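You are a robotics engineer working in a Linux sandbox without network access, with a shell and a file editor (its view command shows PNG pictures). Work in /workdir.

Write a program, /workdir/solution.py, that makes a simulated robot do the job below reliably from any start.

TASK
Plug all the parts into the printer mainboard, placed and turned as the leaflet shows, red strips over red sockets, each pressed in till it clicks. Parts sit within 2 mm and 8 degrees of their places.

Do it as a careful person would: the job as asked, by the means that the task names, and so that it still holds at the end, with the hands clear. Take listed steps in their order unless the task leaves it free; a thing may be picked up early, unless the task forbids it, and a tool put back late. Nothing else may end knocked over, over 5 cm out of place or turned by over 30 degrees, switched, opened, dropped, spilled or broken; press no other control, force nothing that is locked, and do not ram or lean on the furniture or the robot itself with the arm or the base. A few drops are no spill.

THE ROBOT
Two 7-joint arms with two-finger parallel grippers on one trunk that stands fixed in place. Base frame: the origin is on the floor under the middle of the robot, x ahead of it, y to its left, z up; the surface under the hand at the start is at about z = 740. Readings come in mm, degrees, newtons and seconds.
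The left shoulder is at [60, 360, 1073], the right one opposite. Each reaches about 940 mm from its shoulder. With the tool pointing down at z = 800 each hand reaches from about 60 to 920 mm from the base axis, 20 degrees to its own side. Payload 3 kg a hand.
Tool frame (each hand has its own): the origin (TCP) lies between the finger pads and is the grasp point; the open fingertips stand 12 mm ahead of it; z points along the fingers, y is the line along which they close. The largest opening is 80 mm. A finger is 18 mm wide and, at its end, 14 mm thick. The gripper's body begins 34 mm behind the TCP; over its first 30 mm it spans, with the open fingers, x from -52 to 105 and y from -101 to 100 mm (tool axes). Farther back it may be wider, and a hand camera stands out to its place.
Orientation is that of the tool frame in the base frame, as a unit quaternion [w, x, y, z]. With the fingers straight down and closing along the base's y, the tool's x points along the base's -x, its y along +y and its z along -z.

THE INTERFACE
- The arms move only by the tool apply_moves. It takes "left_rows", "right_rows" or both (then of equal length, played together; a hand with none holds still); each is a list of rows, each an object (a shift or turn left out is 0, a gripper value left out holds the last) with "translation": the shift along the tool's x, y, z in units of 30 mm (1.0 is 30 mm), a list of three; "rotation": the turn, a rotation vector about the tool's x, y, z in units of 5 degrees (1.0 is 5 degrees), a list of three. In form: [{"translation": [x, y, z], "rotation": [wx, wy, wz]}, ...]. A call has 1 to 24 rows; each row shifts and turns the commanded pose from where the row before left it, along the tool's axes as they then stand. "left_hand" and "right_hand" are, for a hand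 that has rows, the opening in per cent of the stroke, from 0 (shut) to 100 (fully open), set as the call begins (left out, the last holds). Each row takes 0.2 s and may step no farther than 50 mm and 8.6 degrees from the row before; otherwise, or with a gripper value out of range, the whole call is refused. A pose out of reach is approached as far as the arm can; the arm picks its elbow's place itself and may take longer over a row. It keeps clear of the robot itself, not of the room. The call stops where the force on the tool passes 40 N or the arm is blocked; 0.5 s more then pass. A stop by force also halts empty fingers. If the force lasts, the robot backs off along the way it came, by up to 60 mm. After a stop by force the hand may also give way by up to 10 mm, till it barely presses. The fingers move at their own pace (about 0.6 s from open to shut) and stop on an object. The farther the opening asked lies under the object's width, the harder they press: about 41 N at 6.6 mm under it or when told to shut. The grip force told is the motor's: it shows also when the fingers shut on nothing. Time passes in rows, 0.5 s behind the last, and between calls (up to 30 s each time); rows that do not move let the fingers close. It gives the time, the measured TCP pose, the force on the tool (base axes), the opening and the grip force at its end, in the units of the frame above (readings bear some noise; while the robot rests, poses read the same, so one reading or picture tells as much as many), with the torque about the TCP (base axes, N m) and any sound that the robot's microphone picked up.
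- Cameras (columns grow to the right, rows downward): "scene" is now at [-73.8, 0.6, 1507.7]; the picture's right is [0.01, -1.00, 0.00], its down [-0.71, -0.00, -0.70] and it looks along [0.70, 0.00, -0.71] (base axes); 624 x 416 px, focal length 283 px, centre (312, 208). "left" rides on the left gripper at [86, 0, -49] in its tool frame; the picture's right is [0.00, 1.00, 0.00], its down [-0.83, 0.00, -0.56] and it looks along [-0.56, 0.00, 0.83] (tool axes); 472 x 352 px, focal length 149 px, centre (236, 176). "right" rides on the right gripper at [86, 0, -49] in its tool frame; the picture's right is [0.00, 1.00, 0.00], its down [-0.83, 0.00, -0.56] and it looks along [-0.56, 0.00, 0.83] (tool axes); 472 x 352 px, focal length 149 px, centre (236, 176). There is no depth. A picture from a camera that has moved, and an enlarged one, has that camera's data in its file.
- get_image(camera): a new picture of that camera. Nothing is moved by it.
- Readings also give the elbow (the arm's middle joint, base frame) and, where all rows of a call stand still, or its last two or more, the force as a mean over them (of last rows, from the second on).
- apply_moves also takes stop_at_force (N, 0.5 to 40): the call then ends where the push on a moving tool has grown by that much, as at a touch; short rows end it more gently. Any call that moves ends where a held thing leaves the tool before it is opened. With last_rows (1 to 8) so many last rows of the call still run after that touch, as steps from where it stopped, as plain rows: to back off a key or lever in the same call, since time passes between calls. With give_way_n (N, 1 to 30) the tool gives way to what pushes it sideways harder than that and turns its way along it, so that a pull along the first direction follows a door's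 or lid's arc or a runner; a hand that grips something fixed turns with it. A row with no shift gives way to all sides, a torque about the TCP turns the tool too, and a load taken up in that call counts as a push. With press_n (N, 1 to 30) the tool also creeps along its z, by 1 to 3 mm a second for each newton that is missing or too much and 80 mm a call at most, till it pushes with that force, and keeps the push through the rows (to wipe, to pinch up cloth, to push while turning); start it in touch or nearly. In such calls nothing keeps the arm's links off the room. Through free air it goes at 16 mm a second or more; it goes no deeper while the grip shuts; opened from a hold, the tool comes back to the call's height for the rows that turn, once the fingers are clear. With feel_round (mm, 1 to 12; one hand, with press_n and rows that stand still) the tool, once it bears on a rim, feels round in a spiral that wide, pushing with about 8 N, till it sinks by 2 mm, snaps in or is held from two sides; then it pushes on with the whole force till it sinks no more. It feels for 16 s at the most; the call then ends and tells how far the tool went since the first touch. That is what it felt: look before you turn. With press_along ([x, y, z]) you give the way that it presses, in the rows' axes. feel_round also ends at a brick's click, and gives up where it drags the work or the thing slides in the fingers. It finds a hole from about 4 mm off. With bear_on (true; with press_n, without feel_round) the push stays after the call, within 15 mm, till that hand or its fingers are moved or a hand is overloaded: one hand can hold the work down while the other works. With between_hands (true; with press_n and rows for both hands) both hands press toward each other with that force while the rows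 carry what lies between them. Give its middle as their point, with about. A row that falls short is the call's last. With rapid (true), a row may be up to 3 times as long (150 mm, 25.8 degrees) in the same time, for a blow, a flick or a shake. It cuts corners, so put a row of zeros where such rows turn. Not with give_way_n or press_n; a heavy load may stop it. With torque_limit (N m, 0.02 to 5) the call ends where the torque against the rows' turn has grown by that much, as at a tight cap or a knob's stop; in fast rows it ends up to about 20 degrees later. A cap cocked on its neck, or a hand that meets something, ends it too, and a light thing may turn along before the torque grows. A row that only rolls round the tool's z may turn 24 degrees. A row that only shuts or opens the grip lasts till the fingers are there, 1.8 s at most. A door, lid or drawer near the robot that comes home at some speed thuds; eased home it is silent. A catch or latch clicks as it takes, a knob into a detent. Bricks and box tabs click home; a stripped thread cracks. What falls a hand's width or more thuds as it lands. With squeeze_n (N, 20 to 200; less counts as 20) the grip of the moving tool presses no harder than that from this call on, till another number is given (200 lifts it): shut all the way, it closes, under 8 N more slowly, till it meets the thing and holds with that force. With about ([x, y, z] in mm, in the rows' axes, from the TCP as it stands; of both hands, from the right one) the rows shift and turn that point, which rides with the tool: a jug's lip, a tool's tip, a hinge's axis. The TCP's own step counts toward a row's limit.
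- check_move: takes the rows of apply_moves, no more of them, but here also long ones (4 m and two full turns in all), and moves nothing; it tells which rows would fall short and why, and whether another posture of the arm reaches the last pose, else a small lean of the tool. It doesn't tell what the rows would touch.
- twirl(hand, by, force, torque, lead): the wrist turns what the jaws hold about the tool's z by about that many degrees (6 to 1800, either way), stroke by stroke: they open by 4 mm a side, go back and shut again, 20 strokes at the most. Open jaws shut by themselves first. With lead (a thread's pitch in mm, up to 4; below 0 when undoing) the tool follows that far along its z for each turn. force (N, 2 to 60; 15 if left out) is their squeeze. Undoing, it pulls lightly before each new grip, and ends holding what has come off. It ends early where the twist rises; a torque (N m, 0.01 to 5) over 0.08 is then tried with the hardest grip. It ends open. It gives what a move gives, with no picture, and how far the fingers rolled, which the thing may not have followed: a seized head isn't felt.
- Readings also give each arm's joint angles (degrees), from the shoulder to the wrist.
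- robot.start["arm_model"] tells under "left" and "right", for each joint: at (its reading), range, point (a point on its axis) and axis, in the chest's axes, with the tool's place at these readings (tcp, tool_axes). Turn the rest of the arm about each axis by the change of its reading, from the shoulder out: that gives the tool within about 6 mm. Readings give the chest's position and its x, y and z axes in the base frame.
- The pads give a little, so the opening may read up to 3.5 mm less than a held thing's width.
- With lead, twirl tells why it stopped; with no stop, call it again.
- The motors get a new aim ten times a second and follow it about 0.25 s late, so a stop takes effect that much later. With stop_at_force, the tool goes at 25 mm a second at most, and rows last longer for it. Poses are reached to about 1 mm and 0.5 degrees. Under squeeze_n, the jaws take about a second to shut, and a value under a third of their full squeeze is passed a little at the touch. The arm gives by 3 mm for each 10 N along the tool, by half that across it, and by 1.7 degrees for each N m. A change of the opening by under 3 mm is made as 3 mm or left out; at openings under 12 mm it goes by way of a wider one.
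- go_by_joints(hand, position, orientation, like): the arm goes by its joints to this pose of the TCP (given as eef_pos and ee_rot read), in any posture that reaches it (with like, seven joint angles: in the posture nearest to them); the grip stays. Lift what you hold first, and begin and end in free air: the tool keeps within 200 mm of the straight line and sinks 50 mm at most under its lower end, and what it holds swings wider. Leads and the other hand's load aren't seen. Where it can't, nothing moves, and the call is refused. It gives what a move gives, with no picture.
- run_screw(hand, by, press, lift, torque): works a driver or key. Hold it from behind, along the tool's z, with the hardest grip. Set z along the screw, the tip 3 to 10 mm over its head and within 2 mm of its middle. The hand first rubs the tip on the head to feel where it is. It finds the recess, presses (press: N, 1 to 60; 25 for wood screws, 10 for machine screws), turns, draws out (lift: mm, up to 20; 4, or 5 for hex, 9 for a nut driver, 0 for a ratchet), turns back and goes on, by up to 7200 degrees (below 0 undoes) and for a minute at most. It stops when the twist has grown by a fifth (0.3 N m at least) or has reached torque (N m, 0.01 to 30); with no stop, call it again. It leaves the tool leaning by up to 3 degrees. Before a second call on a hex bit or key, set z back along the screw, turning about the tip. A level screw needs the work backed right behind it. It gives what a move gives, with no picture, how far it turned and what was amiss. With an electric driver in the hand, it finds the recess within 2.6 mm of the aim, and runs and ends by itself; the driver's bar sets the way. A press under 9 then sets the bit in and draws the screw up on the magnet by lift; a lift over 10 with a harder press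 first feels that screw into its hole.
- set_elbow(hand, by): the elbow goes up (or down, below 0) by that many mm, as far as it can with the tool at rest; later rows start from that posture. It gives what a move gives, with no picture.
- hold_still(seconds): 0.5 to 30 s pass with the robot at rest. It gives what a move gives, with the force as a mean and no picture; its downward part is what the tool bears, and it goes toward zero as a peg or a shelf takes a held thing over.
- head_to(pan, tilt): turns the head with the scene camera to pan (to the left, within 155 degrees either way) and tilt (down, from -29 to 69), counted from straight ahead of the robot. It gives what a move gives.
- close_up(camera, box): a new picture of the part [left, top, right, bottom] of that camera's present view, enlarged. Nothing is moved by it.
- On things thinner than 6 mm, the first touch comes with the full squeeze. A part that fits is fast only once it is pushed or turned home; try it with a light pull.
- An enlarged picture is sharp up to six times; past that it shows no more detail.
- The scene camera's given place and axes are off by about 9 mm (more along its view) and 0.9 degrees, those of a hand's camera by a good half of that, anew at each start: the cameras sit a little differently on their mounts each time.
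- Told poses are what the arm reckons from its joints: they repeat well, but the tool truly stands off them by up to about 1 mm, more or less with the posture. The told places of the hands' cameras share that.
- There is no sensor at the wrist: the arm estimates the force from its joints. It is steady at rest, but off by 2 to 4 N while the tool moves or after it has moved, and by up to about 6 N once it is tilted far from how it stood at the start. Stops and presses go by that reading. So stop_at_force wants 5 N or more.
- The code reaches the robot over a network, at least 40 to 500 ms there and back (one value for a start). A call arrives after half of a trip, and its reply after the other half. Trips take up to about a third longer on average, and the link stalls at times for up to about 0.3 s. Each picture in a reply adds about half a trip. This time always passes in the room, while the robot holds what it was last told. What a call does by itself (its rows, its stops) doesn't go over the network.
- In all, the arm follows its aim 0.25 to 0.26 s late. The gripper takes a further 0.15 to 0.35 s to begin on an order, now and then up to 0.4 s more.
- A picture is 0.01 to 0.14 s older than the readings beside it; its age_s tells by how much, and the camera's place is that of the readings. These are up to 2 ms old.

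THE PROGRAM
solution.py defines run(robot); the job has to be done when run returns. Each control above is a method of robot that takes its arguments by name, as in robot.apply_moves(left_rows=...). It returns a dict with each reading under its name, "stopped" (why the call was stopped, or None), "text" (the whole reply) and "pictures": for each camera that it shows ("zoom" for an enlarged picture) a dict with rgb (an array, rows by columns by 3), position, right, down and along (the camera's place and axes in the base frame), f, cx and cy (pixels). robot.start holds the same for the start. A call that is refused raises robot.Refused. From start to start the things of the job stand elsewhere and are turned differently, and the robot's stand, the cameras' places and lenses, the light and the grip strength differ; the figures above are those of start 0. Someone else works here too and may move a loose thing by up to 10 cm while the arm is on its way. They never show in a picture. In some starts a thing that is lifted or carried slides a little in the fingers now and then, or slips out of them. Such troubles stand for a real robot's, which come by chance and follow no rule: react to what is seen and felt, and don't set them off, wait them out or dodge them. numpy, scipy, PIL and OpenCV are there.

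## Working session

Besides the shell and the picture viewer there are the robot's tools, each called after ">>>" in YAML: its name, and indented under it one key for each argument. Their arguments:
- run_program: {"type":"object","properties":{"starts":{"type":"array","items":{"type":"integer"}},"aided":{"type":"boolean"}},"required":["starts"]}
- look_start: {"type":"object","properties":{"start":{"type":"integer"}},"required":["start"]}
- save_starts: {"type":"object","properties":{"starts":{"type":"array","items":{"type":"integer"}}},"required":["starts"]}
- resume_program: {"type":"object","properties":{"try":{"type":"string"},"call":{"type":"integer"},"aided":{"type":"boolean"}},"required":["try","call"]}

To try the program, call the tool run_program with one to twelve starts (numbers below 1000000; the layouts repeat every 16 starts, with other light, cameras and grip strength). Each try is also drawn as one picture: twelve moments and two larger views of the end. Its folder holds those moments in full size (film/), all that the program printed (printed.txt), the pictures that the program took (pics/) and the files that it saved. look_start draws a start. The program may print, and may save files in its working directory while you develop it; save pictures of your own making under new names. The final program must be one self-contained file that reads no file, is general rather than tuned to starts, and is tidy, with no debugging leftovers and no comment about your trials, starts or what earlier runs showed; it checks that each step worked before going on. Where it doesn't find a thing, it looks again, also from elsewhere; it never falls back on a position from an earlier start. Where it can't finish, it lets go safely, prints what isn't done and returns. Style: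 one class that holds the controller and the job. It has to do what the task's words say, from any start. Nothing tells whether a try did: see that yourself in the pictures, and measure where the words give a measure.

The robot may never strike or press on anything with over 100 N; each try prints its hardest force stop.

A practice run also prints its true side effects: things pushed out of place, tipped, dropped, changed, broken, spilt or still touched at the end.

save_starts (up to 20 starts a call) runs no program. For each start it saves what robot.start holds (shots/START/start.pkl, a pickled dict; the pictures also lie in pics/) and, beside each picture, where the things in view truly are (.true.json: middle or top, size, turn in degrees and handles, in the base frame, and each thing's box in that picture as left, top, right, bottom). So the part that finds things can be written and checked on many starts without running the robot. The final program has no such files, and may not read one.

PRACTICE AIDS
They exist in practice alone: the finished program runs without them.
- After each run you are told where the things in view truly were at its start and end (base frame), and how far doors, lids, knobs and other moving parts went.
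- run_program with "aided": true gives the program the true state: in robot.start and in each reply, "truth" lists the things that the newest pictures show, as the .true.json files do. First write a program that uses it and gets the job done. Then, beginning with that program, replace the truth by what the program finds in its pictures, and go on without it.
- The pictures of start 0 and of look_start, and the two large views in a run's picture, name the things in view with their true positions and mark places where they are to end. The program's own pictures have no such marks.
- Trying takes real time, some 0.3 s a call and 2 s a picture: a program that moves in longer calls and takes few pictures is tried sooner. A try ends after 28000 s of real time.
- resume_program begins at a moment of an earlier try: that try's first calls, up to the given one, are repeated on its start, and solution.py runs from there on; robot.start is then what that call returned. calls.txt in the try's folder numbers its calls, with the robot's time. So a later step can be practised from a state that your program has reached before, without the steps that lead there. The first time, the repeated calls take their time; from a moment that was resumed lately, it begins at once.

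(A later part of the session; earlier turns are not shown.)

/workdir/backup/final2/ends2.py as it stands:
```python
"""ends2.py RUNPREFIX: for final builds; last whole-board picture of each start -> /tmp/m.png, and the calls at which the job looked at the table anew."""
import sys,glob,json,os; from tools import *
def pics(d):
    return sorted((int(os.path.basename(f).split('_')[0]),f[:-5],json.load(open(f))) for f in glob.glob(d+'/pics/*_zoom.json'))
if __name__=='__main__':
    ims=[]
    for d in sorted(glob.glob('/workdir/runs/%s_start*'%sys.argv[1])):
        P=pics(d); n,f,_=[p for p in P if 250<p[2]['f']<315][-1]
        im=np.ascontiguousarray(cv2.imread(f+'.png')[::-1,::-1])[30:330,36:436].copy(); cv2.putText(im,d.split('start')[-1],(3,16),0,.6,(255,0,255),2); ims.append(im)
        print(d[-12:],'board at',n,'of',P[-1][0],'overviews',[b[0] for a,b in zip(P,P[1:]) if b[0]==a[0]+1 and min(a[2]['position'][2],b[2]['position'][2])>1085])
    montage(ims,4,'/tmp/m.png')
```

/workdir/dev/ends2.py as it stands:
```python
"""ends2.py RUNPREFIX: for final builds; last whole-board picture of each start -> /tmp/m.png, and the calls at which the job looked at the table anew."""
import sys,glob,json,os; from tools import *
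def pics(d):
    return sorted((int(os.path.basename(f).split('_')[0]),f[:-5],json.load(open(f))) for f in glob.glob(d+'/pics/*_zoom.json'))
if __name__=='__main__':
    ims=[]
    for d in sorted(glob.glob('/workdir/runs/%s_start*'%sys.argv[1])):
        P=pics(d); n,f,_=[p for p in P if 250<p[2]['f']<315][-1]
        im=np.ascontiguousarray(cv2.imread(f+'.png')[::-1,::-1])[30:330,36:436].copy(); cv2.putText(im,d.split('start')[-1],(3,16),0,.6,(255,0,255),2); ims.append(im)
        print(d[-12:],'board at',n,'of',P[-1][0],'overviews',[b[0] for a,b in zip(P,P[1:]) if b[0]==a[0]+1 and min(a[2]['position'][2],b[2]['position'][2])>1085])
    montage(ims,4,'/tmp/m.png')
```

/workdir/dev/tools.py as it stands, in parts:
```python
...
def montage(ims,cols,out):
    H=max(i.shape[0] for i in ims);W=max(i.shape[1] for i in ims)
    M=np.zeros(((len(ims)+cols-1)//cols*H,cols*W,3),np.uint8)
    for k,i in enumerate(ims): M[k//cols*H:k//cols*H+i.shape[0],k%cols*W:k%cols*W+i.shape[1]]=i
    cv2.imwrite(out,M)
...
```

View /tmp/a.png

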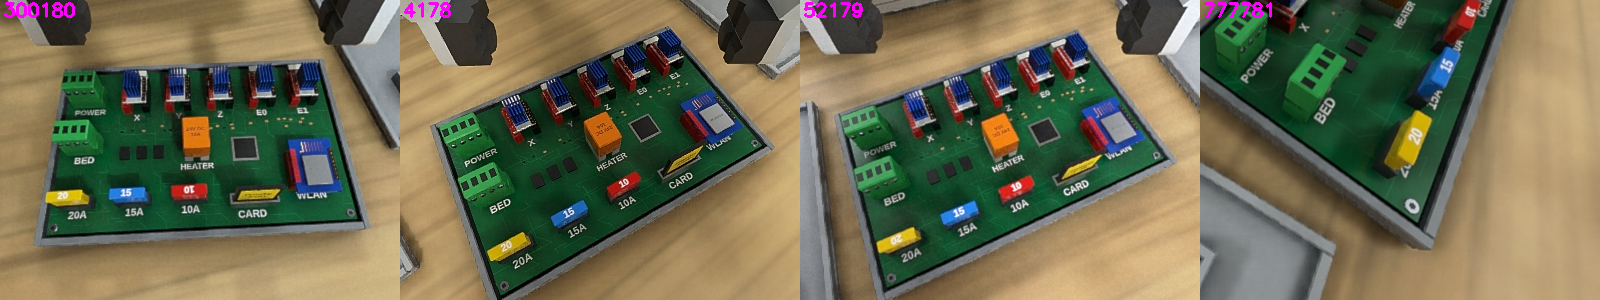

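View /tmp/b.png

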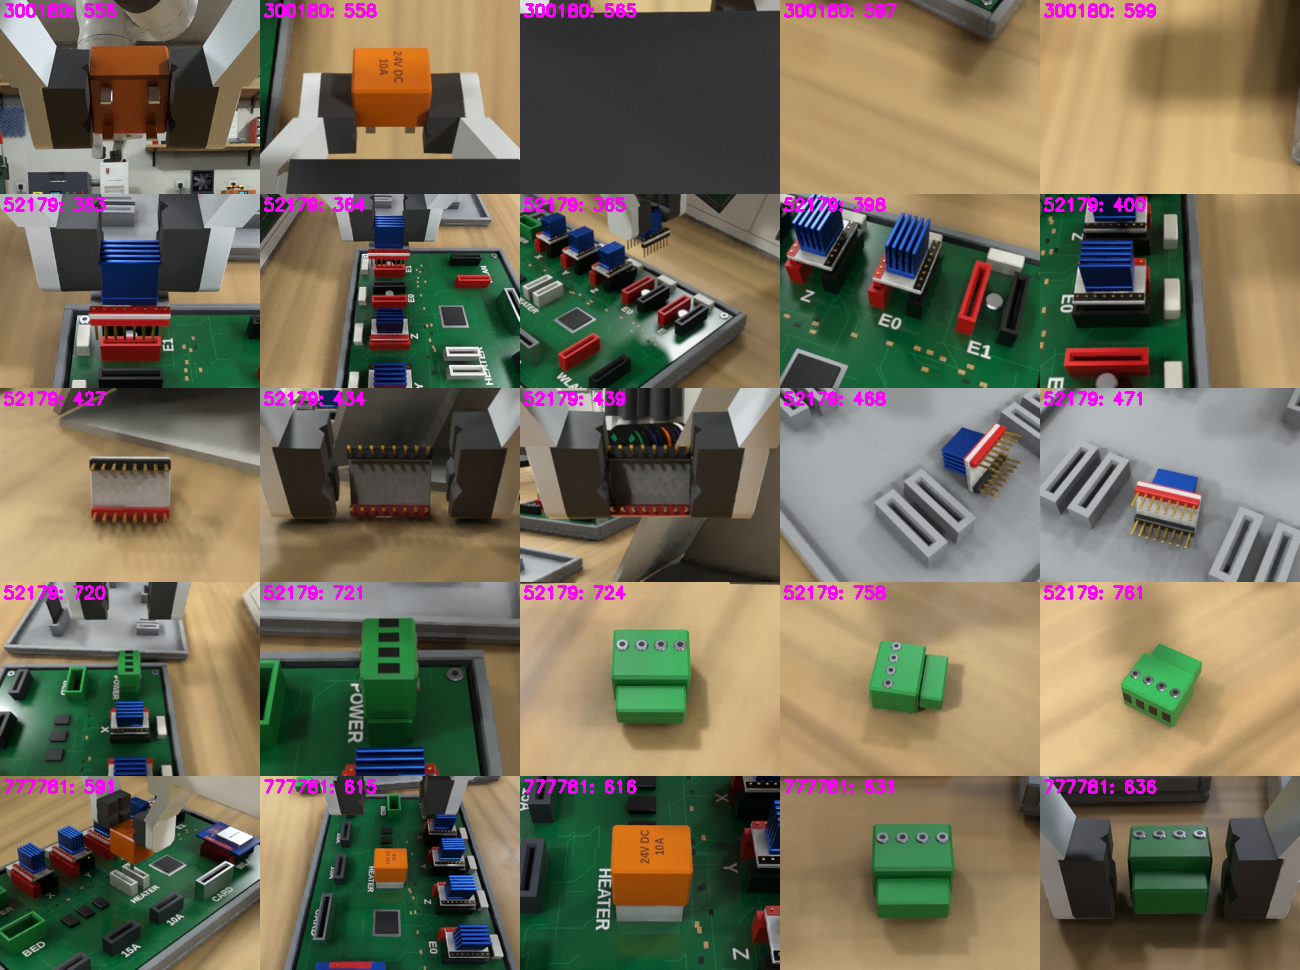

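```bash
cd /workdir/dev; python3 - <<'EOF'
from ends2 import *
ims=[]
def add(run,P):
    for n,f,j in P:
        im=cv2.resize(np.ascontiguousarray(cv2.imread(f+'.png')[::-1,::-1]),None,fx=.55,fy=.55,interpolation=cv2.INTER_AREA); cv2.putText(im,'%s: %d'%(run,n),(3,14),0,.5,(255,0,255),2); ims.append(im)
P=pics('../runs/034_start777781'); add('777781',[p for p in P if p[0]>=1105][:1]+[p for p in P if p[0]>=1105 and p[2]['f']>600][:17])
P=pics('../runs/034_start300180'); add('300180',[p for p in P if 558<=p[0]<=579]+[p for p in P if 600<=p[0]<=660 and p[2]['f']>600][:2])
P=pics('../runs/031_start162'); add('162',[p for p in P if 729<=p[0]<=775][:6])
montage(ims,6,'/tmp/m.png')
EOF
awk '$1>=700 && $1<=730{printf "%s:%s%s ", $1,$2,substr($4,1,3)}' ../runs/031_start162/calls.txt
```

```text
700:1170.5app 701:1170.8clo 702:1174.6app 703:1177.5app 704:1177.8clo 705:1181.7app 706:1185.5app 707:1185.8clo 708:1192.2app 709:1192.5clo 710:1195.8app 711:1196.1clo 712:1199.5app 713:1199.8clo 714:1202.6app 715:1204.0app 716:1205.2app 717:1206.4app 718:1207.6app 719:1208.8app 720:1211.8app 721:1212.1clo 722:1213.8app 723:1214.8app 724:1216.5app 725:1218.9app 726:1219.3clo 727:1223.0app 728:1224.8set 729:1225.2clo 730:1232.6app 
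```

View /tmp/m.png

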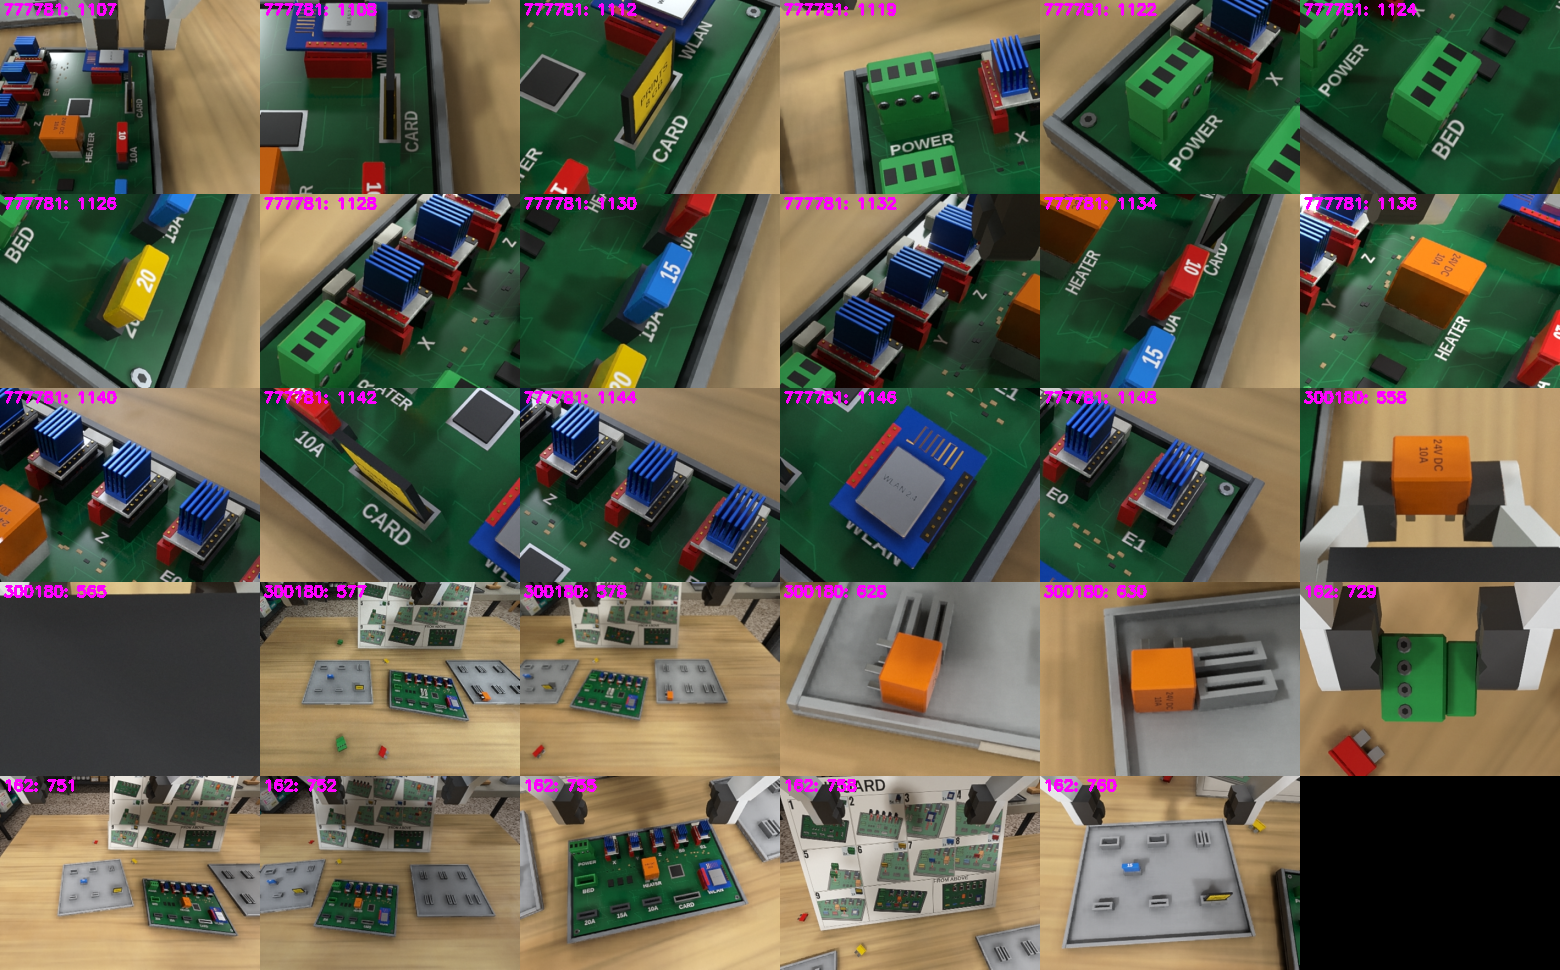

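View /workdir/runs/034_start777781/film.png

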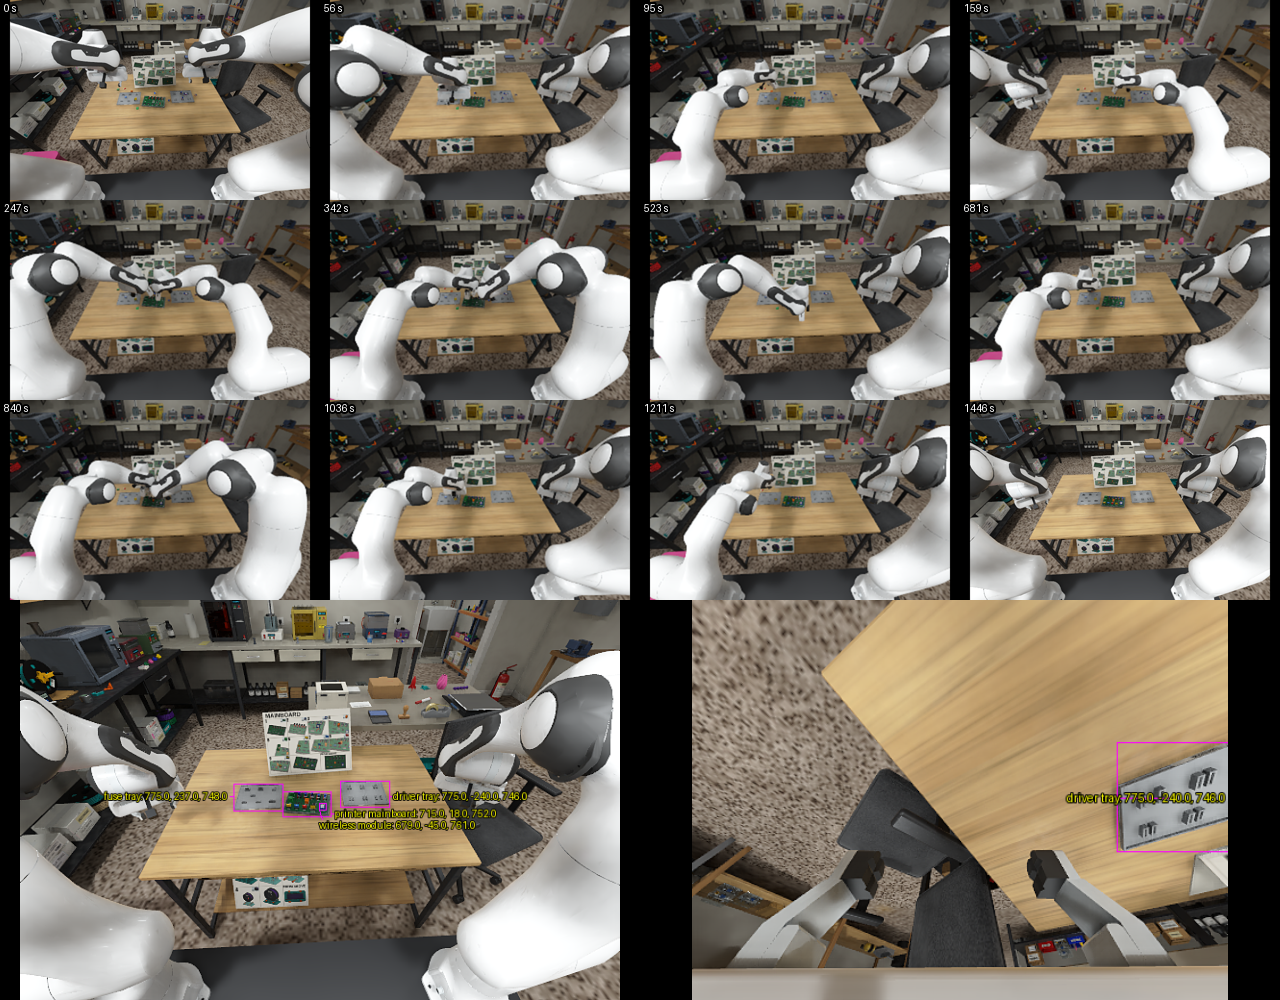

